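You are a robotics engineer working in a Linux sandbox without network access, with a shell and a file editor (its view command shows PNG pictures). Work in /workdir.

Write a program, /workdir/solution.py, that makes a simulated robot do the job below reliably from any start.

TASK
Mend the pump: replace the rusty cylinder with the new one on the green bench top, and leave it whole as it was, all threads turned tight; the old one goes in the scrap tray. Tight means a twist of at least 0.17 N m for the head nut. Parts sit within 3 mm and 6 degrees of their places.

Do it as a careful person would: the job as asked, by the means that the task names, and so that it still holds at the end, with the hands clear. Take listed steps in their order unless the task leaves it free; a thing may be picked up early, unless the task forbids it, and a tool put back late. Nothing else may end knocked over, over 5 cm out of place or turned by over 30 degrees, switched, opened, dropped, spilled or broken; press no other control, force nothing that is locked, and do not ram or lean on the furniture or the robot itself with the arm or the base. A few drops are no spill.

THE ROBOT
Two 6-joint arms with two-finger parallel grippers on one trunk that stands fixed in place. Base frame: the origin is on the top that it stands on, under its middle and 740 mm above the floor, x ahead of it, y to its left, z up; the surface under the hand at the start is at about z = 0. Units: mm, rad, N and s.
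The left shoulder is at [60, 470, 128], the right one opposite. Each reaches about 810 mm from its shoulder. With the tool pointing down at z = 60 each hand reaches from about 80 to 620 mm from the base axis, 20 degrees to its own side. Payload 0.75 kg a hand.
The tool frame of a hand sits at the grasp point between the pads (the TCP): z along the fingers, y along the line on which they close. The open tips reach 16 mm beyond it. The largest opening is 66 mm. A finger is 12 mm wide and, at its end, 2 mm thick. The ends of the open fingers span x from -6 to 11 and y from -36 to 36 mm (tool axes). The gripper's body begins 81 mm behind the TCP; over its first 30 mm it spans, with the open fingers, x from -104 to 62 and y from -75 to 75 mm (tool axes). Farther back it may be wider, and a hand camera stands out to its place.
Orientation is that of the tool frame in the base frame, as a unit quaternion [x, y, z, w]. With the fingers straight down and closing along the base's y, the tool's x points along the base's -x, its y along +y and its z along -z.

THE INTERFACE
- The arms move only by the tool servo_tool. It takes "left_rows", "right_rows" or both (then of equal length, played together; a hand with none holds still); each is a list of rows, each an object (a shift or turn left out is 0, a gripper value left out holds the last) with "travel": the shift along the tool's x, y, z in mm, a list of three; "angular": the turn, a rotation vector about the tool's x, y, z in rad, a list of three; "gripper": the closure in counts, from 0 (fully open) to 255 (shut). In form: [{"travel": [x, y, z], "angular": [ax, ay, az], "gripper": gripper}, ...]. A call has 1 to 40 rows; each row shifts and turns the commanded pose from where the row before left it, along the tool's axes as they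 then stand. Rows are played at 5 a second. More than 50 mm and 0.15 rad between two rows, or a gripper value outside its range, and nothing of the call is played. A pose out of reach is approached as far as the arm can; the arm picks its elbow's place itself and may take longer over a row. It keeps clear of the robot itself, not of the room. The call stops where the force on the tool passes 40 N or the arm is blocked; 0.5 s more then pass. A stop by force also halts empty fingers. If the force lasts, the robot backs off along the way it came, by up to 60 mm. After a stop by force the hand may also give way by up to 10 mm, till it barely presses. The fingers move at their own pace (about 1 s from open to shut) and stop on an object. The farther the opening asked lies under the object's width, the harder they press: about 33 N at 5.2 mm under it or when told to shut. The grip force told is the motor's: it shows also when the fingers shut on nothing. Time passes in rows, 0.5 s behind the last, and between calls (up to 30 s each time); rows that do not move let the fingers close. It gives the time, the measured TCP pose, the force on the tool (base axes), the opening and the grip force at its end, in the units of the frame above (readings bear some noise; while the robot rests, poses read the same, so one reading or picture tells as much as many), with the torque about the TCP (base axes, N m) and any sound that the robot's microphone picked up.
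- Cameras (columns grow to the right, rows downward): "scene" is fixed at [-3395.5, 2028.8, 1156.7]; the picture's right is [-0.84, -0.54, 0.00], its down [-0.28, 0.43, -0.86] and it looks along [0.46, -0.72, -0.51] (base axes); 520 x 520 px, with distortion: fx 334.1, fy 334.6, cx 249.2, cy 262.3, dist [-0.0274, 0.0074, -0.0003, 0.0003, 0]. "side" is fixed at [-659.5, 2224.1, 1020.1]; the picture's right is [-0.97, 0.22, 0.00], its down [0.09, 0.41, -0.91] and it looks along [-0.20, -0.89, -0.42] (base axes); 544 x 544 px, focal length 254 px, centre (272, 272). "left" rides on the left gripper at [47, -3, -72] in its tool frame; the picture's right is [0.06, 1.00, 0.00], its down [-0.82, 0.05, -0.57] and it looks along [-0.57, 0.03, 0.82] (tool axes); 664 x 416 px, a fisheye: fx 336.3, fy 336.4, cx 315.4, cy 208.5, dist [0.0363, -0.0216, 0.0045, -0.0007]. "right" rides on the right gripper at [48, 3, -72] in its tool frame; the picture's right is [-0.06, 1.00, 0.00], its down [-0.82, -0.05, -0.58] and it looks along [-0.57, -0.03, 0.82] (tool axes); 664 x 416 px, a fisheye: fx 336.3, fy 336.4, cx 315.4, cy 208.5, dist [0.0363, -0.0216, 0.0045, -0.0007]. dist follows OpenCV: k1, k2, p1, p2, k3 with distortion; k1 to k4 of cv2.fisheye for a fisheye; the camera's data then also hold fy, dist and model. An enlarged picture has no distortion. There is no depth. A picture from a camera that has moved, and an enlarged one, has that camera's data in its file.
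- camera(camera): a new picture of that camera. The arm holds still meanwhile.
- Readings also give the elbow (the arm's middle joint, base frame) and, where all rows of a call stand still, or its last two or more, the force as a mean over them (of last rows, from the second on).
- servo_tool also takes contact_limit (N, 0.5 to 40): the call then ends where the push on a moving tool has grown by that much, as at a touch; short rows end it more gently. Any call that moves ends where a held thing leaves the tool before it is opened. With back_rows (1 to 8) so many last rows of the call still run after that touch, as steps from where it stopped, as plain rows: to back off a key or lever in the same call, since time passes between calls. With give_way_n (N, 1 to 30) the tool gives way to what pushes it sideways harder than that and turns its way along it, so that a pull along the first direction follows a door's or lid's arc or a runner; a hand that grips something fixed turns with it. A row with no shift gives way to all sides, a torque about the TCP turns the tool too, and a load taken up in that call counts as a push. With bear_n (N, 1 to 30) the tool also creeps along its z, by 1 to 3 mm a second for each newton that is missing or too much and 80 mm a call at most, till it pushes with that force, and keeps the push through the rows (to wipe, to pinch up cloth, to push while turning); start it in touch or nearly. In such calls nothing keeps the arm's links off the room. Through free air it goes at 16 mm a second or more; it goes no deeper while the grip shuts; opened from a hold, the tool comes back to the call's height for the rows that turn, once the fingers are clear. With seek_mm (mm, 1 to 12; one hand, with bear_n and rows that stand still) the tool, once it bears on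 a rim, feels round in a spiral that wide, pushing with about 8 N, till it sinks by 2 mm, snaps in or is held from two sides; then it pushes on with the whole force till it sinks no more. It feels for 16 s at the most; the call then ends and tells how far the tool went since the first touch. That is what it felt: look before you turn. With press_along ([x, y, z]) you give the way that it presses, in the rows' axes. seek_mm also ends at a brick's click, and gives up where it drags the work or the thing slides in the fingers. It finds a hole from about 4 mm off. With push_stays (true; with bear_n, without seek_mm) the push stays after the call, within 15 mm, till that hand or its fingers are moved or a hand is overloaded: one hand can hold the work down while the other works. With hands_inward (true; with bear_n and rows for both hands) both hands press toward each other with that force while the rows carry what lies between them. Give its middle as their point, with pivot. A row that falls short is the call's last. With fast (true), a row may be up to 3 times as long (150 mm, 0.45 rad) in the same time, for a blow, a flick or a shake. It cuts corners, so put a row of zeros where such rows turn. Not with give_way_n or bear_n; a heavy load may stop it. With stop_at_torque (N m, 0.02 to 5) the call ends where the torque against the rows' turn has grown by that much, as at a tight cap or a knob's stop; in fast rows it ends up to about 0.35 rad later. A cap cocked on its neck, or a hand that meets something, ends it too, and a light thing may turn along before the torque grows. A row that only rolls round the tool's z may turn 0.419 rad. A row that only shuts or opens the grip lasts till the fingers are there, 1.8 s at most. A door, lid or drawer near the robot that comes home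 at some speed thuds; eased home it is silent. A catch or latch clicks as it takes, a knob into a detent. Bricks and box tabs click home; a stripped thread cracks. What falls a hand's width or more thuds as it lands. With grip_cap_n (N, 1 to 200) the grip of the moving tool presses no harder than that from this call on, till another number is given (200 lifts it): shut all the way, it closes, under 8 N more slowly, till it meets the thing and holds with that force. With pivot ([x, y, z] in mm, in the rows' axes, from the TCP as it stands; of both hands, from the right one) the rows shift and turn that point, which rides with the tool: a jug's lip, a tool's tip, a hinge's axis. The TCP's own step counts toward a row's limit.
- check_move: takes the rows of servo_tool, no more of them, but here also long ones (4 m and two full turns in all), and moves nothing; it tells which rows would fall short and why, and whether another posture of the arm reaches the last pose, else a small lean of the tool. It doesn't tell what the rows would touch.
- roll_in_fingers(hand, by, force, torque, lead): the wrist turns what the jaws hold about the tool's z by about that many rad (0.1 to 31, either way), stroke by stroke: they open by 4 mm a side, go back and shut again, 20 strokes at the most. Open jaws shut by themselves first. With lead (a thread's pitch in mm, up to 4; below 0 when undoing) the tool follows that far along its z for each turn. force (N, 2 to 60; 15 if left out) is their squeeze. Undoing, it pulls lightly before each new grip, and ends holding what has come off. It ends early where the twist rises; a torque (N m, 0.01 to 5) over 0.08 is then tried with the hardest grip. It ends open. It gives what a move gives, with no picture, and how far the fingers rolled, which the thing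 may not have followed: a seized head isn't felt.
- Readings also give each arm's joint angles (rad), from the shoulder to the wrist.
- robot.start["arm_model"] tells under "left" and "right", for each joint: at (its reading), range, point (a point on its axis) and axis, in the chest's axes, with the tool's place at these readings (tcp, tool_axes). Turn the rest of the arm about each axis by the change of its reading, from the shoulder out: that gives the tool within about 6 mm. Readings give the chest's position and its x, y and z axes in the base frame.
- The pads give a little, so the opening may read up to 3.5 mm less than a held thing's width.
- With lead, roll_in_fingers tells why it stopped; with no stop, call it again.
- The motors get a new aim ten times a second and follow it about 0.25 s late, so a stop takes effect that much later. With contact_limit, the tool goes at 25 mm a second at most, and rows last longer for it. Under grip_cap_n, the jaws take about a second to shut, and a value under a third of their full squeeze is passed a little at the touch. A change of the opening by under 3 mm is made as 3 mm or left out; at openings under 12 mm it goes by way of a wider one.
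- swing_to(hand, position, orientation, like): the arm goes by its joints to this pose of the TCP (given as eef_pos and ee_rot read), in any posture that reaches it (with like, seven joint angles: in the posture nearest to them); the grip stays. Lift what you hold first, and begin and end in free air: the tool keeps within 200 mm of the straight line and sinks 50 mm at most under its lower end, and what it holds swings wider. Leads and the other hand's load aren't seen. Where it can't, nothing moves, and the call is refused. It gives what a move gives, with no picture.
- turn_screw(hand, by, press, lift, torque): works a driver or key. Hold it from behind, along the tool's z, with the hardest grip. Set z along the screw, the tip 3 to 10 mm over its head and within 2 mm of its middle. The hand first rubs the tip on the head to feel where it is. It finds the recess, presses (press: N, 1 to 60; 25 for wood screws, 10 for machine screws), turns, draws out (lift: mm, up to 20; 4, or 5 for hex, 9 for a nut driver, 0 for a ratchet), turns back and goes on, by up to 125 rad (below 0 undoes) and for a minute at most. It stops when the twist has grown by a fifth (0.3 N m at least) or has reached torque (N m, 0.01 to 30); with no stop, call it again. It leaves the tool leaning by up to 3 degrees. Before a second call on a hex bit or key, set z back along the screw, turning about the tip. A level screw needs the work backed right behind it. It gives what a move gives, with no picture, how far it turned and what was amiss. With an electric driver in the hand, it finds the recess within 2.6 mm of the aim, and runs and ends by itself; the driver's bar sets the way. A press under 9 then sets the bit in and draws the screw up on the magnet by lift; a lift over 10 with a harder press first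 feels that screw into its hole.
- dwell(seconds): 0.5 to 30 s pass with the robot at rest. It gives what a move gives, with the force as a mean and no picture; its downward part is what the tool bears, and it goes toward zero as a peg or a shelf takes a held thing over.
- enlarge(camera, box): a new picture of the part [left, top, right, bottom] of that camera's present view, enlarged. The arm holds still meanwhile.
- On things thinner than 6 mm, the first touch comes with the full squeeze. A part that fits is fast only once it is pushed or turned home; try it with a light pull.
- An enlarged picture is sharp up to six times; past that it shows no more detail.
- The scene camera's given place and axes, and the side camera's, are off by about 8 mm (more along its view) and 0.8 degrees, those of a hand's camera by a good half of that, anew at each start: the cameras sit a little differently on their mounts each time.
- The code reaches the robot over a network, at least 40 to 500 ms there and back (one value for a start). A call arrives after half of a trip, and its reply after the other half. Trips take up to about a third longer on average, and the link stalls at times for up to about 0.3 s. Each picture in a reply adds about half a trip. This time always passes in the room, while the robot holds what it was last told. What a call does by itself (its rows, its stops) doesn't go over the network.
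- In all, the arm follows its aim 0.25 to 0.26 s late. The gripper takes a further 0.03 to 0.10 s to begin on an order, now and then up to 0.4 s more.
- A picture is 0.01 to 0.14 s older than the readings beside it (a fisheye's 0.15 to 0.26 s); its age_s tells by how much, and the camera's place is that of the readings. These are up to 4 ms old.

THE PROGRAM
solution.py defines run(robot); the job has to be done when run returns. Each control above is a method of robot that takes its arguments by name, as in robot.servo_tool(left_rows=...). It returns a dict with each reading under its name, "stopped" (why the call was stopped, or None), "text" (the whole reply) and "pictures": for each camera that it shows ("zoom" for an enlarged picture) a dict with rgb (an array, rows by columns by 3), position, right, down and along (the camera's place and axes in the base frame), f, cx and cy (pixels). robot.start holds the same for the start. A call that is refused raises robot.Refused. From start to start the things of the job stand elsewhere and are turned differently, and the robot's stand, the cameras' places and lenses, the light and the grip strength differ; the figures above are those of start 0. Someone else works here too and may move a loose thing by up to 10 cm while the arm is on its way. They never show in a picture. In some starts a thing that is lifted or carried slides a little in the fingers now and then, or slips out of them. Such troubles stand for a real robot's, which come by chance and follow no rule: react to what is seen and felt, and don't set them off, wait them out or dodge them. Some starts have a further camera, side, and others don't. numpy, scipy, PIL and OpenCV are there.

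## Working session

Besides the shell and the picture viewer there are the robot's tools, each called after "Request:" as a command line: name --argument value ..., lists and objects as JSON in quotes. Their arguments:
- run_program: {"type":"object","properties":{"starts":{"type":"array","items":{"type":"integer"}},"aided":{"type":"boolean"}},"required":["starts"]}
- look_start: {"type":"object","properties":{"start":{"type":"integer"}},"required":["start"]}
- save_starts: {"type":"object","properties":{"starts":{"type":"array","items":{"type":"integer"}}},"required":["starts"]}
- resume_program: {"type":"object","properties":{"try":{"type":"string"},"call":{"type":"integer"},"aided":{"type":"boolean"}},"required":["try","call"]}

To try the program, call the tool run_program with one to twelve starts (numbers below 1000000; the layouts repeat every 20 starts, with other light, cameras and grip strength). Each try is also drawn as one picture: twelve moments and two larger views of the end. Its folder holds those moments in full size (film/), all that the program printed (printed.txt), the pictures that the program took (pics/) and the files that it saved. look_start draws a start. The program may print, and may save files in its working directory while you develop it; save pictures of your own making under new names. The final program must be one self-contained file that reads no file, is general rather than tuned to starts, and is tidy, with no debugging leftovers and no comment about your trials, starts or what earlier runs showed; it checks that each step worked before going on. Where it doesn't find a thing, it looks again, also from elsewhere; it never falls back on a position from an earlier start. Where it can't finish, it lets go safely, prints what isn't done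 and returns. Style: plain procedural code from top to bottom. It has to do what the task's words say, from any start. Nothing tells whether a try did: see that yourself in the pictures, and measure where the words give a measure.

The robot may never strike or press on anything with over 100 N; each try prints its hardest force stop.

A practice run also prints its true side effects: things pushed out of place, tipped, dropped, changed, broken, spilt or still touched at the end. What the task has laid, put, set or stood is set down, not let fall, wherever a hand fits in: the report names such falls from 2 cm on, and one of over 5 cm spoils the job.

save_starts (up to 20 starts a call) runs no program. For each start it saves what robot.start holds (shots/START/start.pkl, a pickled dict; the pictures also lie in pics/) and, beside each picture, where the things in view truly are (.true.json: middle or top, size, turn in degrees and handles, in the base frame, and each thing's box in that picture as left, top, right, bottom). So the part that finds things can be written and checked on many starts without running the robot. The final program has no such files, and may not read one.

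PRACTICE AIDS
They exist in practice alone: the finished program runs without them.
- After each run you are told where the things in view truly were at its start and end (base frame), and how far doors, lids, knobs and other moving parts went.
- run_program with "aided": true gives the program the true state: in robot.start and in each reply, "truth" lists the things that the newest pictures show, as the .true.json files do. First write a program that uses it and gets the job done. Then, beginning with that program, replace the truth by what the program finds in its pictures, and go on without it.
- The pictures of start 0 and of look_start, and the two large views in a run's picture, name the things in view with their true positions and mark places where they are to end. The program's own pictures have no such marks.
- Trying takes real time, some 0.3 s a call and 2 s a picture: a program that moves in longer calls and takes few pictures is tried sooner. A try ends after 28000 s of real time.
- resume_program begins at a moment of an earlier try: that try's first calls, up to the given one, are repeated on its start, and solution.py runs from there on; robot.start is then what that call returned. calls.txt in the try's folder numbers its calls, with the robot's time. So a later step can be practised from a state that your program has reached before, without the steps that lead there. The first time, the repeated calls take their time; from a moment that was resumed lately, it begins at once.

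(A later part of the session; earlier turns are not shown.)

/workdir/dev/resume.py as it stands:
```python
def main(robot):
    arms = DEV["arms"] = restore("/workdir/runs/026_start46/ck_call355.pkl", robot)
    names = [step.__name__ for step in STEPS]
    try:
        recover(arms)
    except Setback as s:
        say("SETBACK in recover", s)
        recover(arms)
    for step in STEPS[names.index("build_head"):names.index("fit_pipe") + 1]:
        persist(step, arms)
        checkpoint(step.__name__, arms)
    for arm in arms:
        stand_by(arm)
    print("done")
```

```bash
cd /workdir && ls && wc -l src/*.py && cat build.sh res.sh ev.sh && ls tries 2>/dev/null | tail -20; ls dev
```

```text
__pycache__
build.sh
dev
ev.sh
last.sh
mont.py
pics
res.sh
runs
shots
solution.py
src
src_v1
src_v2
start0
tools_list.py
v
   86 src/a_geom.py
  246 src/b_shapes.py
  193 src/c_vision.py
  226 src/d_arm.py
  129 src/e_look.py
  221 src/f_survey.py
  185 src/f_tfind.py
  303 src/g_handle.py
  410 src/h_steps.py
  131 src/y_dev.py
 2130 total
#!/bin/bash
# usage: build.sh experiment.py
cd /workdir
cat src/[a-h]_*.py "$1" src/y_dev.py > solution.py && python3 -m py_compile solution.py
#!/bin/bash
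# usage: res.sh RUN CHECKPOINT FIRST_STEP [LAST_STEP]
d=$(ls -d /workdir/runs/$1* | head -1)
cat > /workdir/dev/resume.py <<F
def main(robot):
    arms = DEV["arms"] = restore("$d/ck_$2.pkl", robot)
    names = [step.__name__ for step in STEPS]
    try:
        recover(arms)
    except Setback as s:
        say("SETBACK in recover", s)
        recover(arms)
    for step in STEPS[names.index("$3"):names.index("${4:-fit_pipe}") + 1]:
        persist(step, arms)
        checkpoint(step.__name__, arms)
    for arm in arms:
        stand_by(arm)
    print("done")
F
/workdir/build.sh dev/resume.py
#!/bin/bash
# usage: ev.sh RUN [extra pattern]  -- the events of a run
d=$(ls -d /workdir/runs/$1* | head -1); grep -E "SETBACK|closely|set right|  ! |Trouble|Error|guess|standing${2:+|$2}" $d/dev.txt | grep -v "head pan" | awk '/guess/{if(++g>2)next} !/guess/{g=0} {print}' | cut -c1-${W:-190}
G.pkl
c1.py
c2.py
common.py
crop.py
cur.py
drift.py
drops.py
drops2.py
dropset.py
dropview.py
dry.py
dryfix.py
e1.py
e10.py
e11.py
e2.py
e3.py
e4.py
e5.py
e6.py
e7.py
e8.py
e9.py
edge0.py
empty.py
f1.py
f2.py
f3.py
findtest.py
full.py
g1.py
g2.py
g3.py
g4.py
g5.pkl
g5.py
g6.py
k1.py
k2.py
m1.py
m2.py
maps.py
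meas.py
nutfit.py
odd.py
p1.py
poses.py
r1.py
rect.py
resume.py
sb.py
standtest.py
stress.py
sub.py
t1.py
t45.py
t45b.py
t45c.py
t45d.py
t45e.py
t46.py
traychk.py
trayview.py
util.py
valvetest.py
view.py
vis0.py
walls.py
```

```bash
cd /workdir && cat src/a_geom.py src/b_shapes.py
```

```text
"""Replace the rusty cylinder of a twin-head compressor pump with the new one.

All places are in the pump's frame: the origin is on the bench under its middle, x runs along a head's studs, y from
head to head and z up. Units are mm, rad and N. The arms' readings are only rough, so the true pose of a hand comes
from fitting the edges of the pump's known shape to the pictures of that hand's camera.
"""
import cv2
import numpy as np
from scipy.optimize import least_squares
from scipy.spatial import ConvexHull
from scipy.spatial.transform import Rotation

inv = np.linalg.inv
norm = np.linalg.norm
DICE = np.random.default_rng(0)


class Trouble(Exception):
    """The job cannot go on."""


class Setback(Trouble):
    """A step went wrong in a way that another attempt may mend."""


# ---------------------------------------------------------------- poses

def pose_of(place=(0, 0, 0), turn=(0, 0, 0)):
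    pose = np.eye(4)
    pose[:3, :3] = cv2.Rodrigues(np.array(turn, float))[0]
    pose[:3, 3] = place
    return pose


def nudge(step):
    return pose_of(step[:3], step[3:])


def shifted(pose, x=0, y=0, z=0):
    return pose_of((x, y, z)) @ pose


def stepped(pose, step):
    """The pose shifted and turned about its own origin, in the outer axes."""
    new = pose_of(turn=step[3:]) @ pose
    new[:3, 3] = pose[:3, 3] + step[:3]
    return new


def gap(start, end):
    """The step that takes one pose to the other."""
    turn = Rotation.from_matrix(end[:3, :3] @ start[:3, :3].T).as_rotvec()
    return np.r_[end[:3, 3] - start[:3, 3], turn]


def carry(pose, points):
    """Points in the outer frame; a stack of poses gives a stack of points."""
    return points @ np.swapaxes(pose[..., :3, :3], -1, -2) + (pose[:, None, :3, 3] if pose.ndim > 2 else pose[:3, 3])


def yaw_of(pose):
    return np.arctan2(-pose[0, 1], pose[1, 1])


def tilt_of(pose):
    return np.arccos(np.clip(pose[2, 2], -1, 1))


def upright(place, yaw=0):
    return pose_of(place, (0, 0, yaw))


def hand_at(place, yaw=0, lean=0):
    """A tool that points down, with its camera looking towards yaw; a lean raises the camera's view."""
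    return upright(place, yaw) @ pose_of(turn=(0, np.pi - lean, 0))


def grid(*axes):
    """All steps made of the given values of x, y, z and the three turns."""
    return np.stack(np.meshgrid(*axes, indexing="ij"), -1).reshape(-1, 6).astype(float)


def span(half, step):
    return np.arange(-half, half + step / 2, step)


# ---------------------------------------------------------------- shapes
# A thing has edges (points with tangents), rods (round bars, seen by their outline) and convex solids; its sides and
# barrels are further edges and rods, which count only when it may have fallen over. Its state is "fixed" on the pump,
# "loose", "held", "lost", or "riding" on another part. Of a part are also known the width and the height at which the
# fingertips pinch it, and the turns that leave it looking the same.

HEAD_Y, STUD_X, STUD_TOP, PISTON_TOP = 95, 39, 194, 133
CYLINDER_Z, PLATE_Z, GASKET_Z, NUT_Z, PORT_TOP, PIPE_Z = 100, 150, 158, 184, 189, 224
NUT_H, THREAD, PITCH, LEG = 20, 6.3, 1.0, 48
TIP = 16
FORM = ("edges", "rods", "sides", "barrels", "solids", "corners")
ROUND = np.array([upright((0, 0, 0), yaw) for yaw in np.arange(24) * np.pi / 12])
TWOFOLD = ROUND[::12]


def line(start, end, count):
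    start, end = np.array(start, float), np.array(end, float)
    points = np.linspace(start, end, count + 2)[1:-1]
    return np.c_[points, np.tile((end - start) / norm(end - start), (count, 1))]


def ring(x, y, z, radius, count):
    angle = np.arange(count) * 2 * np.pi / count
    cos, sin = np.cos(angle), np.sin(angle)
    return np.c_[x + radius * cos, y + radius * sin, z + 0 * cos, -sin, cos, 0 * cos]


def oblong(x, y, z, spacing):
    corners = [(-x, -y, z), (x, -y, z), (x, y, z), (-x, y, z)]
    return [line(a, b, int(norm(np.subtract(a, b)) / spacing)) for a, b in zip(corners, corners[1:] + corners[:1])]


def block(xs, ys, zs):
    return np.array([(x, y, z) for x in xs for y in ys for z in zs])


def post(x, y, radius, zs):
    return np.vstack([ring(x, y, z, radius, 16)[:, :3] for z in zs])


def uprights(x, y, low, high, count):
    return [line((a, b, low), (a, b, high), count) for a in (-x, x) for b in (-y, y)]


def holes(z):
    return [ring(x, 0, z, 3.95, 16) for x in (-STUD_X, STUD_X)]


def barrel(low, high, radius, count):
    return (0, 0, low), (0, 0, high), radius, count


def thing(kind, pose, edges, solids, rods=(), sides=(), barrels=(), **facts):
    planes = [np.unique(ConvexHull(points).equations.round(5), axis=0) for points in solids]
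    return {"kind": kind, "pose": pose, "seat": pose, "state": "loose", "edges": np.vstack(edges), "rods": list(rods),
            "sides": list(sides), "barrels": list(barrels), "solids": planes, "tumbled": False,
            "corners": np.unique(np.vstack(solids), axis=0), "core": solids[0].mean(0), **facts}


def pump_body():
    edges = oblong(65.1, 170.1, 8, 6) + [ring(x, y, 8.5, 3.5, 8) for x in (-55, 55) for y in (-158, 158)]
    motor = post(0, 52, 45, (-160, 160))[:, [0, 2, 1]]
    solids = [block((-65, 65), (-170, 170), (0, 8)), motor, block((-50, -40), (-40, 40), (30, 72))]
    rods = []
    for y in (-HEAD_Y, HEAD_Y):
        edges += [ring(0, y, PISTON_TOP, 19.5, 28), ring(0, y, 128.2, 22, 28), ring(0, y, 133.3, 3.55, 12)]
        solids += [block((-48, 48), (y - 34, y + 34), (8, CYLINDER_Z)), post(0, y, 20, (116, 132))]
        for x in (-STUD_X, STUD_X):
            edges.append(ring(x, y, STUD_TOP + 0.2, 2, 16))
            solids.append(post(x, y, 2.9, (CYLINDER_Z, STUD_TOP - 0.5)))
            rods.append(((x, y, CYLINDER_Z + 3), (x, y, STUD_TOP), 2.95, 18))
    return thing("body", np.eye(4), edges, solids, rods)


def cylinder_shape(pose):
    edges = [ring(0, 0, 50, 27.55, 48), ring(0, 0, 50, 23.95, 24), ring(0, 0, 48.5, 22.45, 48)]
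    sides = [edge * (1, 1, -1, 1, 1, 1) + (0, 0, 50, 0, 0, 0) for edge in edges]
    profile = ((-0.2, 24.2), (-0.2, 27.5), (1.6, 22.6), (48.4, 22.6), (50.2, 24.2), (50.2, 27.5))
    wall = np.stack([ring(0, 0, z, radius, 12)[:, :3] for z, radius in profile], 1)
    solids = [np.vstack(pair) for pair in zip(wall, np.roll(wall, 1, 0))]
    return thing("cylinder", pose, edges, solids, sides=sides, barrels=[barrel(0, 50, 27.55, 12)],
                 width=54.6, pinch=30, middle=25, twins=ROUND, reversible=True)


def plate_shape(pose):
    sides = [*oblong(50, 27.95, 0, 4), *holes(0), *uprights(50, 27.95, 0, 8, 2),
             ring(0, 0, 8, 9.6, 36), ring(0, 0, 0, 5, 12)]
    return thing("plate", pose, oblong(50, 27.95, 8, 4) + holes(8), [block((-50, 50), (-28, 28), (0, 8))], sides=sides,
                 width=55.5, thickness=7, pinch=3, middle=4, twins=TWOFOLD)


def valve_shape(pose):
    """The origin is that of the plate in whose pocket the valve sits."""
    edges = [ring(0, 0, 18.2, 3.95, 24)]
    sides = [ring(0, 0, 18, 7, 16), ring(0, 0, 16, 9, 24), ring(0, 0, 4.4, 8.6, 24)]
    solids = [np.vstack([post(0, 0, 8.8, (4, 16)), post(0, 0, 7, [18])])]
    return thing("valve", pose, edges, solids, sides=sides, barrels=[barrel(5, 16, 9, 5)],
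                 width=17.5, thickness=13, pinch=9.5, middle=11, twins=ROUND, warm=True)


def gasket_shape(pose):
    edges = [*oblong(51.15, 29.2, 0, 6), *oblong(27, 21, 4, 4), *holes(4)]
    sides = [*oblong(51.15, 29.2, 4, 6), *oblong(27, 21, 0, 6), *holes(0)]
    solids = [block(xs, ys, (-0.5, 4)) for side in (-1, 1) for xs, ys in (
        ((-51.2, 51.2), (side * 21, side * 29.2)), ((side * 27, side * 51.2), (-29.2, 29.2)))]
    return thing("gasket", pose, edges, solids, sides=sides,
                 width=57.9, thickness=3, ends=(39.1, 23.8), pinch=0, middle=2, twins=TWOFOLD, warm=True, reversible=True)


def cover_shape(pose):
    """The origin is that of the gasket on which the cover sits."""
    edges = [ring(0, 0, 31.2, 9.6, 24)]
    for side in (-1, 1):
        edges += [line((side * 50, -28, 26), (side * 50, 28, 26), 16), ring(side * STUD_X, 0, 26, 4, 16)]
        for a, b in ((-50, -22.6), (-12.6, 12.6), (22.6, 50)):
            edges.append(line((a, side * 27.95, 26), (b, side * 27.95, 26), 7))
        for x in (12.55, 15.65, 19.55, 22.65):
            edges.append(line((side * x, -28, 26), (side * x, 28, 26), 8))
    sides = [*oblong(50, 27.95, 4, 4), *oblong(24, 19.5, 4, 5), *holes(4), *uprights(50, 27.95, 4, 26, 5)]
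    solids = [block((-50, 50), (-28, 28), (4, 26)), post(0, 0, 9.5, (26, 31))]
    return thing("cover", pose, edges, solids, sides=sides,
                 width=55.5, thickness=21.5, pinch=12, middle=15, twins=TWOFOLD)


def nut_shape(pose):
    edges = [ring(0, 0, NUT_H + 0.2, 11.55, 36), ring(0, 0, NUT_H + 0.2, 3.2, 20)]
    sides = [ring(0, 0, 9.8, 11.55, 36), ring(0, 0, 0, 7.5, 24), ring(0, 0, 0, 3.8, 14)]
    solids = [post(0, 0, 12.3, (10, NUT_H)), post(0, 0, 7.5, (0, 10))]
    return thing("nut", pose, edges, solids, sides=sides, barrels=[barrel(10, NUT_H, 12.2, 5), barrel(0, 10, 7.5, 5)],
                 width=22.6, pinch=5, middle=15, twins=ROUND, rough=0.4)


def pipe_shape(pose):
    """The origin is in the middle of the bar, which runs along x; the legs point down."""
    bend = 15
    rods = [((bend - HEAD_Y, 0, 0), (HEAD_Y - bend, 0, 0), 5, 36)]
    edges, solids = [], [post(0, 0, 5.1, np.linspace(-88, 88, 9))[:, [2, 0, 1]]]
    for side in (-1, 1):
        arc = [(side * (HEAD_Y - bend + bend * np.sin(a)), 0, bend * (np.cos(a) - 1)) for a in np.arange(5) * np.pi / 8]
        rods += [(start, end, 5, 2) for start, end in zip(arc, arc[1:])]
        rods.append((arc[-1], (side * HEAD_Y, 0, -LEG), 5, 12))
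        edges.append(ring(side * HEAD_Y, 0, -LEG, 5, 12))
        solids.append(post(side * HEAD_Y, 0, 5.1, (-LEG - 0.5, -8)))
    return thing("pipe", pose, edges, solids, rods, width=7.7, pinch=-10, middle=0, twins=TWOFOLD, warm=True)


def tray_shape(pose):
    solids = [block((-60, 60), (-50, 50), (0, 4))]
    for side in (-1, 1):
        solids += [block((side * 57, side * 60), (-50, 50), (0, 25)), block((-60, 60), (side * 47, side * 50), (0, 25))]
    edges = np.vstack([*oblong(59.9, 49.9, 24.9, 5), *oblong(56.9, 46.9, 24.9, 5), *oblong(59.9, 49.9, 0.5, 8)])
    straight = (np.abs(edges[:, :2]) < (52, 42)).any(1)
    return thing("tray", pose, [edges[straight]], solids, middle=12, twins=TWOFOLD, warm=True, rough=0.5)


def finger_shape(opening, pose):
    edges, solids = [], []
    for side in (-1, 1):
        flip = np.array([1, side, 1])
        out = np.array([0, opening / 2, 0])
        for a, b, count in (((7, -0.1, TIP), (0.5, -0.1, TIP), 8), ((-1.17, -0.1, TIP), (-23.1, 6.07, -45), 30),
                            ((8.65, 2, TIP), (16, 17.53, -20), 16)):
            edges.append(line((a + out) * flip, (b + out) * flip, count))
        blade = [(9.7, -0.8, 17), (-2.2, -0.8, 17), (9.7, 3, 17), (-2.2, 3, 17),
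                 (22.5, 5.4, -45), (-24.5, 5.4, -45), (22.5, 30, -45), (-24.5, 30, -45)]
        solids.append((blade + out) * flip)
        solids.append(block((-25, 33), (side * (opening / 2 + 4.5), side * (opening / 2 + 45)), (-80, -42)))
    return thing("fingers", pose, edges, solids)


def stack(base, rider):
    """Make one shape of a part and the one that rides on it; a grip on the lower one lifts both."""
    base["bare"], base["rider"], rider["state"] = {key: base[key] for key in FORM}, rider, "riding"
    for key in FORM:
        base[key] = base[key] + rider[key] if isinstance(base[key], list) else np.vstack([base[key], rider[key]])


def lose(shape):
    """Note that a thing is no longer where it was thought to be, nor its rider sure to be on it."""
    shape["state"] = "lost"
    if "bare" in shape:
        shape.update(shape.pop("bare"))
        shape["rider"].update(state="lost", pose=shape["pose"])


def come_to_rest(shape, within):
    """Note whether a thing stands upright or has fallen over, and take the plainest of its like poses."""
    pose, down, is_round = shape["pose"], pose_of((0, 0, -shape["middle"])), len(shape["twins"]) == len(ROUND)
    if "reversible" in shape and pose[2, 2] < 0:
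        pose = pose @ inv(down) @ pose_of(turn=(np.pi, 0, 0)) @ down
    shape["tumbled"] = tilt_of(pose) > within
    if not shape["tumbled"]:
        pose = upright(middle_of(shape, pose), 0 if is_round else np.arctan2(pose[1, 0], pose[0, 0])) @ down
        pose = shifted(pose, z=-lowest(shape, pose) * (abs(lowest(shape, pose)) < 3.5))
    elif is_round:
        pose = pose @ upright((0, 0, 0), np.arctan2(pose[2, 1], pose[2, 0]))
    shape["pose"] = pose


def whole_pump():
    scene = {"body": pump_body(), "pipe": pipe_shape(upright((0, 0, PIPE_Z), np.pi / 2))}
    for side in (-1, 1):
        for shape, x, z in ((cylinder_shape, 0, CYLINDER_Z), (plate_shape, 0, PLATE_Z), (valve_shape, 0, PLATE_Z),
                            (gasket_shape, 0, GASKET_Z), (cover_shape, 0, GASKET_Z)):
            part = shape(upright((x, side * HEAD_Y, z)))
            scene[part["kind"], side] = part
        for end in (-1, 1):
            scene["nut", side, end] = {**nut_shape(upright((end * STUD_X, side * HEAD_Y, NUT_Z))), "screwed": True}
    for shape in scene.values():
        shape["state"] = "fixed"
    for side in (-1, 1):
        stack(scene["plate", side], scene["valve", side])
        stack(scene["gasket", side], scene["cover", side])
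    return scene


def present(scene, *but):
    """The things whose places are known."""
    return [shape for shape in scene.values()
            if shape["state"] in ("fixed", "loose") and not any(shape is other for other in but)]


def lowest(shape, pose=None):
    return carry(shape["pose"] if pose is None else pose, shape["corners"])[..., 2].min(-1)


def gap_to(shape, points):
    """About how far points lie outside a thing."""
    local = carry(inv(shape["pose"]), points)
    gaps = np.maximum(shape["corners"].min(0) - local, local - shape["corners"].max(0)).max(-1)
    near = gaps < 40
    gaps[near] = np.min([(local[near] @ planes[:, :3].T + planes[:, 3]).max(-1) for planes in shape["solids"]], 0)
    return gaps


def middle_of(shape, pose=None):
    return carry(shape["pose"] if pose is None else pose, np.array([0, 0, shape["middle"]]))


def seated(shape):
    """Whether a part sits in its place on the pump."""
    miss = shape["pose"][:3, 3] - shape["seat"][:3, 3]
    turned = abs(np.sin(yaw_of(shape["pose"]) - yaw_of(shape["seat"]))) > 0.07 and len(shape["twins"]) < len(ROUND)
    return shape["state"] != "lost" and norm(miss) < 3 and tilt_of(shape["pose"]) < 0.06 and not turned
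```

```bash
cd /workdir && cat src/c_vision.py src/d_arm.py
```

```text
# ---------------------------------------------------------------- seeing

def project(picture, points):
    """Pixels of points that are given in the camera's axes."""
    x, y, z = np.moveaxis(points, -1, 0)
    if picture.get("model") == "fisheye":
        radius = np.hypot(x, y) + 1e-9
        angle = np.arctan2(radius, z)
        scale = angle * np.polyval([*picture["dist"][::-1], 1], np.minimum(angle, 1.6) ** 2) / radius
    else:
        scale = 1 / np.maximum(z, 1e-3)
    return np.stack([picture["cx"] + picture["f"] * scale * x,
                     picture["cy"] + picture.get("fy", picture["f"]) * scale * y], -1)


def in_view(picture, pixels):
    height, width = picture["rgb"].shape[:2]
    return (pixels > 3).all(-1) & (pixels[..., 0] < width - 4) & (pixels[..., 1] < height - 4)


def sample(image, pixels):
    flat = np.clip(pixels, -9, 9999).astype(np.float32).reshape(len(pixels), -1, 2)
    values = cv2.remap(image, flat[..., 0], flat[..., 1], cv2.INTER_CUBIC, borderMode=cv2.BORDER_REPLICATE)
    return values.reshape(*pixels.shape[:-1], -1)


def hidden(points, eye, things):
    """Which points have a solid between them and the eye."""
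    covered = np.zeros(len(points), bool)
    for other in things:
        back = inv(other["pose"])
        local = carry(back, points)
        towards = carry(back, eye) - local
        for planes in other["solids"]:
            room = -0.3 - planes[:, 3] - local @ planes[:, :3].T
            rate = towards @ planes[:, :3].T
            rate[np.abs(rate) < 1e-9] = 1e-9
            reach = room / rate
            covered |= np.where(rate < 0, reach, 0).max(1) < np.where(rate > 0, reach, 1).min(1).clip(max=1)
    return covered


def carry_edges(pose, edges):
    return np.c_[carry(pose, edges[:, :3]), edges[:, 3:] @ pose[:3, :3].T]


def outline(shape, eye):
    """A thing's edges and the outlines of its rods, as points and tangents in the outer frame."""
    parts, rods = [shape["edges"]], shape["rods"]
    if shape["tumbled"]:
        parts, rods = parts + shape["sides"], rods + shape["barrels"]
    eye = carry(inv(shape["pose"]), eye)
    for start, end, radius, count in rods:
        axis = line(start, end, count)
        across = np.cross(axis[0, 3:], eye - start)
        towards = np.cross(across, axis[0, 3:])
        near = min(radius / norm(across), 1)
        for side in (-1, 1):
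            offset = radius * (near * towards + side * np.sqrt(1 - near ** 2) * across) / norm(across)
            parts.append(axis + np.r_[offset, 0, 0, 0])
    return carry_edges(shape["pose"], np.vstack(parts))


def visible_edges(picture, shapes, screens):
    eye = picture["eye"][:3, 3]
    edges = np.vstack([outline(shape, eye) for shape in shapes])
    edges = edges[in_view(picture, project(picture, carry(inv(picture["eye"]), edges[:, :3])))]
    return edges[~hidden(edges[:, :3], eye, screens)]


def edge_pixels(picture, points, tangents):
    pixels = project(picture, points)
    along = project(picture, points + 0.1 * tangents) - pixels
    return pixels, along / (norm(along, axis=-1, keepdims=True) + 1e-9)


def nearest_edges(picture, pixels, along, reach):
    """How far across each expected edge the picture has one, and whether it has."""
    if "smooth" not in picture:
        picture["smooth"] = cv2.GaussianBlur(picture["rgb"].astype(np.float32), (0, 0), 0.6)
    across = along @ [[0, 1], [-1, 0]]
    steps = span(reach + 1.5, 0.5)
    probes = pixels[:, None] + steps[:, None] * across[:, None]
    profile = sum(sample(picture["smooth"], probes + k * along[:, None]) for k in (-1.5, 0, 1.5)) / 3
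    slope = norm(profile[:, 2:] - profile[:, :-2], axis=2) / np.sqrt(3)
    before, peak, after, steps = slope[:, :-2], slope[:, 1:-1], slope[:, 2:], steps[2:-2]
    merit = np.sqrt(peak) * np.exp(-0.5 * (steps / (0.6 * reach)) ** 2)
    merit *= (peak >= before) & (peak > after) & (peak > 3.5)
    best = np.arange(len(pixels)), merit.argmax(1)
    fine = 0.25 * (before - after)[best] / np.minimum((before - 2 * peak + after)[best], -1e-6)
    return across, steps[best[1]] + fine, merit[best] > 0


def edge_misses(picture, edges, pivot, step, reach):
    """For edges in the pivot's axes: how far off they show after a step, whether they show, and what a step does."""
    to_camera = inv(picture["eye"]) @ pivot
    view = to_camera @ nudge(step)
    pixels, along = edge_pixels(picture, carry(view, edges[:, :3]), edges[:, 3:] @ view[:3, :3].T)
    across, miss, found = nearest_edges(picture, pixels, along, reach)
    probes = project(picture, carry(np.array([to_camera @ nudge(step + d) for d in np.eye(6) * 1e-4]), edges[:, :3]))
    return miss, found & in_view(picture, pixels), ((probes - pixels) * across).sum(2).T / 1e-4


def fit(pictures, shapes, screens, pivot, doubt, start=np.zeros(6), reaches=(5, 4, 3, 2, 2)):
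    """Move shapes as one until their edges lie on those of the pictures.

    The step is taken in the pivot's axes, and doubt is how large each of its six parts is expected to be. Gives the
    motion, and the share and number of edge points that then agree.
    """
    step = np.array(start, float)
    motion = pivot @ nudge(step) @ inv(pivot)
    moved = [{**shape, "pose": motion @ shape["pose"]} for shape in shapes]
    views = []
    for picture in pictures:
        others = [other for other in (*screens, *picture["hand"]) if not any(other is shape for shape in shapes)]
        edges = visible_edges(picture, moved, others + (moved if screens else []))
        if len(edges) >= 8:
            views.append((picture, carry_edges(inv(motion @ pivot), edges)))
    if not views:
        return {"motion": motion, "share": 0.0, "count": 0}
    weights = np.diag(1 / np.square(doubt))
    for reach in reaches:
        miss, found, slopes = map(np.concatenate, zip(*(edge_misses(*view, pivot, step, reach) for view in views)))
        change, rough = np.zeros(6), shapes[0].get("rough", 0) * norm(slopes[:, :3], axis=1)
        for _ in range(4):
            trust = found / (1 + (miss - slopes @ change) ** 2 / (reach ** 2 / 16 + rough ** 2)) / (0.64 + rough ** 2)
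            change = np.linalg.solve(slopes.T * trust @ slopes + weights,
                                     slopes.T * trust @ miss - weights @ (step - start))
        step += change
        agree = found & (np.abs(miss - slopes @ change) < np.hypot(0.8, rough))
    return {"motion": pivot @ nudge(step) @ inv(pivot), "share": agree.mean(), "count": agree.sum()}


def edge_directions(picture, blur):
    """For each pixel the doubled angle of its edge, as a vector that is the longer the clearer the edge."""
    if ("directions", blur) not in picture:
        image = cv2.GaussianBlur(picture["rgb"].astype(np.float32), (0, 0), 0.8)
        right, down = cv2.Sobel(image, -1, 1, 0) / 8, cv2.Sobel(image, -1, 0, 1) / 8
        doubled = np.dstack([(down ** 2 - right ** 2).mean(2), (-2 * right * down).mean(2)])
        doubled /= norm(doubled, axis=2, keepdims=True) + 25
        picture["directions", blur] = cv2.GaussianBlur(doubled, (0, 0), blur) * picture["open"][..., None]
    return picture["directions", blur]


def likely_steps(picture, edges, pivot, steps, count, blur=1.5):
    """Of many steps in the pivot's axes, the few distinct ones that lay the edges best on the picture's."""
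    points, tangents = np.hsplit(carry_edges(inv(pivot), edges), 2)
    to_camera = inv(picture["eye"]) @ pivot
    directions = edge_directions(picture, blur)
    scores, marks = [], []
    for part in np.array_split(steps, 1 + len(steps) * len(edges) // 300000):
        turns = (to_camera[:3, :3] @ Rotation.from_rotvec(part[:, 3:]).as_matrix()).transpose(0, 2, 1)
        pixels, along = edge_pixels(picture, points @ turns + carry(to_camera, part[:, :3])[:, None], tangents @ turns)
        seen = in_view(picture, pixels)
        column, row = np.moveaxis(np.rint(pixels * seen[..., None]).astype(int), -1, 0)
        x, y = np.moveaxis(along, -1, 0)
        found = directions[row, column]
        scores.append((seen * (found[..., 0] * (x * x - y * y) + found[..., 1] * 2 * x * y)).sum(1))
        marks.append(pixels[:, ::max(1, len(edges) // 5)])
    scores, marks, best = np.concatenate(scores), np.concatenate(marks), []
    for _ in range(count):
        index = scores.argmax()
        best.append(steps[index])
        scores[norm(marks - marks[index], axis=2).max(1) < 4 * blur] = -np.inf
    return best


def search(pictures, shapes, screens, pivot, doubt, steps, count=3, blur=1.5):
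    """The best fit that starts from one of the steps that are most likely in the first picture."""
    edges = visible_edges(pictures[0], shapes, [*screens, *pictures[0]["hand"], *(shapes if screens else [])])
    starts = likely_steps(pictures[0], edges, pivot, steps, count, blur) if len(edges) else steps[:1] * 0
    return max((fit(pictures, shapes, screens, pivot, doubt, start) for start in starts), key=lambda f: f["count"])


def open_pixels(picture, opening, mount):
    """Which pixels the fingers leave free."""
    height, width = picture["rgb"].shape[:2]
    column, row = np.meshgrid(np.arange(0, width, 4) + 1.5, np.arange(0, height, 4) + 1.5)
    rays = pixel_rays(picture, np.c_[column.ravel(), row.ravel()])
    covered = hidden(rays * 200, np.zeros(3), [finger_shape(opening, inv(mount))]).reshape(column.shape)
    return cv2.resize((~covered).astype(np.uint8), (width, height), interpolation=cv2.INTER_NEAREST)


def pixel_rays(picture, pixels):
    flat = (pixels - [picture["cx"], picture["cy"]]) / [picture["f"], picture.get("fy", picture["f"])]
    radius = norm(flat, axis=-1, keepdims=True) + 1e-9
    angle = np.arctan(radius)
    if picture.get("model") == "fisheye":
        for _ in range(8):
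            angle = radius / np.polyval([*picture["dist"][::-1], 1], angle ** 2)
    return np.concatenate([np.sin(angle) * flat / radius, np.cos(angle)], -1)


# ---------------------------------------------------------------- the arms

JOINTS = [0, 1, 3, 4, 5, 6]
FRICTION = np.array([3, 17, 8, 3, 4.5, 4.5]) * 1e-3
CALIBRATION_DOUBT = np.array([300, 300, 2, 0.003, 0.003, 0.5, 1e-4, 0.04, 0.04, 0.05, 0.05, 0.05, 0.012, 0.012])


def new_arm(robot, name, scene, bench):
    """What is known of an arm: its chain, readings, aim, friction and calibration, and the world that it works in."""
    model, picture = robot.start["arm_model"][name], robot.start["pictures"][name]
    axes = np.array(model["axis"])[JOINTS]
    tool = pose_of(model["tcp"], Rotation.from_matrix(np.transpose(model["tool_axes"])).as_rotvec())
    chest = pose_of(robot.start["chest position"])
    view = Rotation.from_matrix(np.transpose([picture["right"], picture["down"], picture["along"]]))
    hand = pose_of(robot.start[name + "_eef_pos"], Rotation.from_quat(robot.start[name + "_ee_rot"]).as_rotvec())
    arm = {"robot": robot, "name": name, "side": 1 if name == "left" else -1, "tool": chest @ tool,
           "axes": axes / norm(axes, axis=1, keepdims=True), "points": carry(chest, np.array(model["point"])[JOINTS]),
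           "zero": np.array(model["at"])[JOINTS], "range": np.array(model["range"])[JOINTS],
           "mount": inv(hand) @ pose_of(picture["position"], view.as_rotvec()),
           "calibration": np.zeros(len(CALIBRATION_DOUBT)), "sightings": [], "local": None, "load": None,
           "friction": FRICTION.copy(), "aim doubt": np.full(6, 0.004), "stops": 0, "scene": scene, "bench": bench}
    note_readings(arm, robot.start)
    arm["aim"] = arm["joints"]
    return arm


def note_readings(arm, reply):
    name = arm["name"]
    arm["joints"], arm["opening"] = np.array(reply[name + "_joint angles"])[JOINTS], reply[name + "_grip_width"]
    arm["reply"] = reply


def chain(arm, joints):
    """The tool's pose in the base frame, and each joint's axis and a point on it."""
    pose, axes, points = np.eye(4), np.empty((6, 3)), np.empty((6, 3))
    for k, (axis, point, angle) in enumerate(zip(arm["axes"], arm["points"], joints - arm["zero"])):
        axes[k], points[k] = pose[:3, :3] @ axis, carry(pose, point)
        turn = pose_of(turn=axis * angle)
        turn[:3, 3] = point - turn[:3, :3] @ point
        pose = pose @ turn
    return pose @ arm["tool"], axes, points


def jacobian(pose, axes, points):
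    return np.vstack([np.cross(axes, pose[:3, 3] - points).T, axes.T])


def solve_chain(arm, pose, joints):
    for _ in range(40):
        links = chain(arm, joints)
        miss = gap(links[0], pose)
        if norm(miss[:3]) < 0.01 and norm(miss[3:]) < 1e-4:
            return joints
        change = np.linalg.solve(jacobian(*links), miss)
        joints = joints + change / max(1, np.abs(change).max() / 0.3)
    return None


def joint_errors(arm, joints, calibration):
    """By how much the joints truly differ from their readings: an offset each, and sag at shoulder and elbow."""
    points = chain(arm, joints)[2][:, :2]
    levers = np.array([norm(points[4] - points[1]) / 400 - 1, norm(points[4] - points[2]) / 290 - 1])
    return calibration[6:12] + np.r_[0, calibration[12:] * levers, 0, 0, 0]


def true_joints(arm, joints):
    errors = joint_errors(arm, joints, arm["calibration"])
    if arm["local"]:
        seen_at, rest = arm["local"]
        errors = errors + rest * np.exp(-np.sum((joints - seen_at)[:5] ** 2) / 0.4 ** 2)
    return joints + errors


def tool_pose(arm):
    return nudge(arm["calibration"][:6]) @ chain(arm, true_joints(arm, arm["joints"]))[0]


def spare_reach(arm, poses):
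    """How much farther than for these poses of the tool the wrist could get from the shoulder."""
    _, shoulder, elbow, _, wrist, _ = arm["points"]
    wrists = carry(inv(nudge(arm["calibration"][:6])) @ poses @ inv(arm["tool"]), wrist[None])[..., 0, :]
    return norm(elbow - shoulder) + norm(wrist - elbow) - norm(wrists - shoulder, axis=-1)


def joints_for(arm, pose, near):
    """The readings at which the tool truly has this pose, or None if it is out of reach."""
    if spare_reach(arm, pose) < 0:
        return None
    true = solve_chain(arm, inv(nudge(arm["calibration"][:6])) @ pose, true_joints(arm, near))
    if true is None:
        return None
    joints = true = (true + np.pi) % (2 * np.pi) - np.pi
    for _ in range(3):
        joints = joints + true - true_joints(arm, joints)
    low = np.minimum(arm["range"][:, 0] + 0.03, arm["joints"] - 0.002)
    high = np.maximum(arm["range"][:, 1] - 0.03, arm["joints"] + 0.002)
    return joints if ((joints > low) & (joints < high)).all() else None


def calibrate(arm, pose):
    """Take in that the tool has been seen at this pose."""
    arm["sightings"].append((arm["joints"], pose))
    if len(arm["sightings"]) > 24:
        joints = np.array([joints for joints, _ in arm["sightings"]])
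        nearest = (norm(joints[:, None] - joints, axis=2) + np.tri(len(joints)) * 9).min(1)
        del arm["sightings"][nearest.argmin()]
    scale = np.array([1, 1, 1, 300, 300, 300]) / 0.7
    for _ in range(3):
        calibration = arm["calibration"]
        base = nudge(calibration[:6])
        rows, misses = [np.diag(1 / CALIBRATION_DOUBT)], [-calibration / CALIBRATION_DOUBT]
        for joints, seen in arm["sightings"]:
            errors = joint_errors(arm, joints, calibration)
            tool, axes, points = chain(arm, joints + errors)
            tool = base @ tool
            by_joint = jacobian(tool, axes @ base[:3, :3].T, carry(base, points))
            by_turn = jacobian(tool, np.eye(3), base[:3, 3])
            levers = joint_errors(arm, joints, np.r_[np.zeros(12), 1, 1])[1:3]
            miss = gap(tool, seen) * scale
            trust = (1 + (norm(miss) / 4) ** 2) ** -0.5 if len(arm["sightings"]) > 6 else 1
            rows.append(np.c_[np.eye(6, 3), by_turn, by_joint, by_joint[:, 1:3] * levers] * scale[:, None] * trust)
            misses.append(miss * trust)
        arm["calibration"] = calibration + np.linalg.lstsq(np.vstack(rows), np.concatenate(misses))[0]
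    expected = arm["joints"] + joint_errors(arm, arm["joints"], arm["calibration"])
    true = solve_chain(arm, inv(nudge(arm["calibration"][:6])) @ pose, expected)
    arm["local"] = None if true is None else (arm["joints"], true - expected)


def send(arm, rows, **options):
    """Play rows; a stop, or a load that has left the fingers, is a setback."""
    for first in range(0, len(rows), 40):
        reply = arm["robot"].servo_tool(**{arm["name"] + "_rows": rows[first:first + 40]}, **options)
        note_readings(arm, reply)
        stop = reply["stopped"] or ("out of reach" in reply["text"] and "a pose is out of reach")
        if stop:
            arm["aim"], arm["aim doubt"] = arm["joints"], 2 * FRICTION
        load = arm["load"]
        if load and ("left the tool" in str(stop) or arm["opening"] < arm["held at"] / 2):
            arm["load"], load["pose"] = None, tool_pose(arm) @ arm["grip"]
            lose(load)
            raise Setback(f"the {load['kind']} slipped out of the fingers")
        if stop:
            arm["stops"] += 1
            raise Setback(stop) if arm["stops"] < 5 else Trouble(f"the {arm['name']} arm is stopped again and again")


def rows_through(arm, aims, most=(49, 0.148)):
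    """Rows that take the arm from its present aim through these joint aims."""
    rows, poses = [], [chain(arm, aim)[0] for aim in [arm["aim"], *aims]]
    for start, end in zip(poses, poses[1:]):
        step = gap(start, end)
        parts = int(max(norm(step[:3]) / most[0], norm(step[3:]) / most[1])) + 1
        for part in range(parts):
            back = stepped(start, step * part / parts)[:3, :3].T
            rows.append({"travel": list(back @ step[:3] / parts), "angular": list(back @ step[3:] / parts)})
    return rows


def joint_path(arm, poses, pace, start=None):
    """Joint readings along straight lines through the poses, or None if a part of them is out of reach."""
    path = [arm["joints"] if start is None else start]
    here = nudge(arm["calibration"][:6]) @ chain(arm, true_joints(arm, path[0]))[0]
    for pose in poses:
        step = gap(here, pose)
        count = int(max(norm(step[:3]) / pace, norm(step[3:]) / min(0.13, pace / 150))) + 1
        for part in range(1, count + 1):
            path.append(joints_for(arm, stepped(here, step * part / count), path[-1]))
            if path[-1] is None or np.abs(path[-1] - path[-2]).max() > 0.5:
                return None
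        here = pose
    return path


def follow(arm, path, free=True, opening=None):
    """Run along a joint path, leading each joint by its friction, and let the joints rest at its end."""
    at, way, aims = path[0], np.zeros(6), []
    for joints in path[1:]:
        moving = np.abs(joints - at) > 0.0006
        way = np.where(moving, np.sign(joints - at), way)
        if not aims:
            aims.append(at + way * arm["friction"])
        at = np.where(moving, joints, at)
        aims.append(at + way * arm["friction"])
    rows = rows_through(arm, [*aims, aims[-1], at])
    if opening is not None:
        rows[0]["gripper"] = counts(opening)
    arm["aim"] = at
    send(arm, rows)
    if free:
        learn_friction(arm, way, arm["joints"] - at, np.abs(at - path[0]))


def learn_friction(arm, way, overshoot, distance):
    """Share a free move's error between the aim, which is not read back, and the joints' friction."""
    stuck = (np.abs(overshoot + way * distance) < 0.0012) & (distance < 0.004)
    way = way * ~stuck
    doubt = arm["aim doubt"] ** 2 + (0.01 * norm(distance[:3])) ** 2 + 0.0008 ** 2
    gain = np.abs(way) * doubt / (doubt + (0.001 + 0.1 * FRICTION) ** 2)
    arm["aim"] = arm["aim"] + gain * overshoot
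    arm["aim doubt"] = np.sqrt(doubt * (1 - gain))
    arm["friction"] = np.clip(arm["friction"] - 0.3 * (1 - gain) * way * overshoot, FRICTION / 3, FRICTION * 2)


def move(arm, *poses, pace=30, free=True, opening=None):
    path = joint_path(arm, poses, pace)
    if path is None:
        raise Setback(f"the {arm['name']} hand cannot reach {poses[-1][:3, 3].round()}")
    follow(arm, path, free, opening)


def settle(arm, pose, within=0.6):
    for _ in range(3):
        miss = gap(tool_pose(arm), pose)
        if norm(miss[:2]) < within and abs(miss[2]) < 1.5 * within and norm(miss[3:]) < 0.008:
            break
        move(arm, pose, pace=5)


def counts(opening):
    return float(np.clip(255 * (1 - opening / 66), 0, 255))


def set_fingers(arm, opening):
    send(arm, [{"gripper": counts(opening)}, {}])
```

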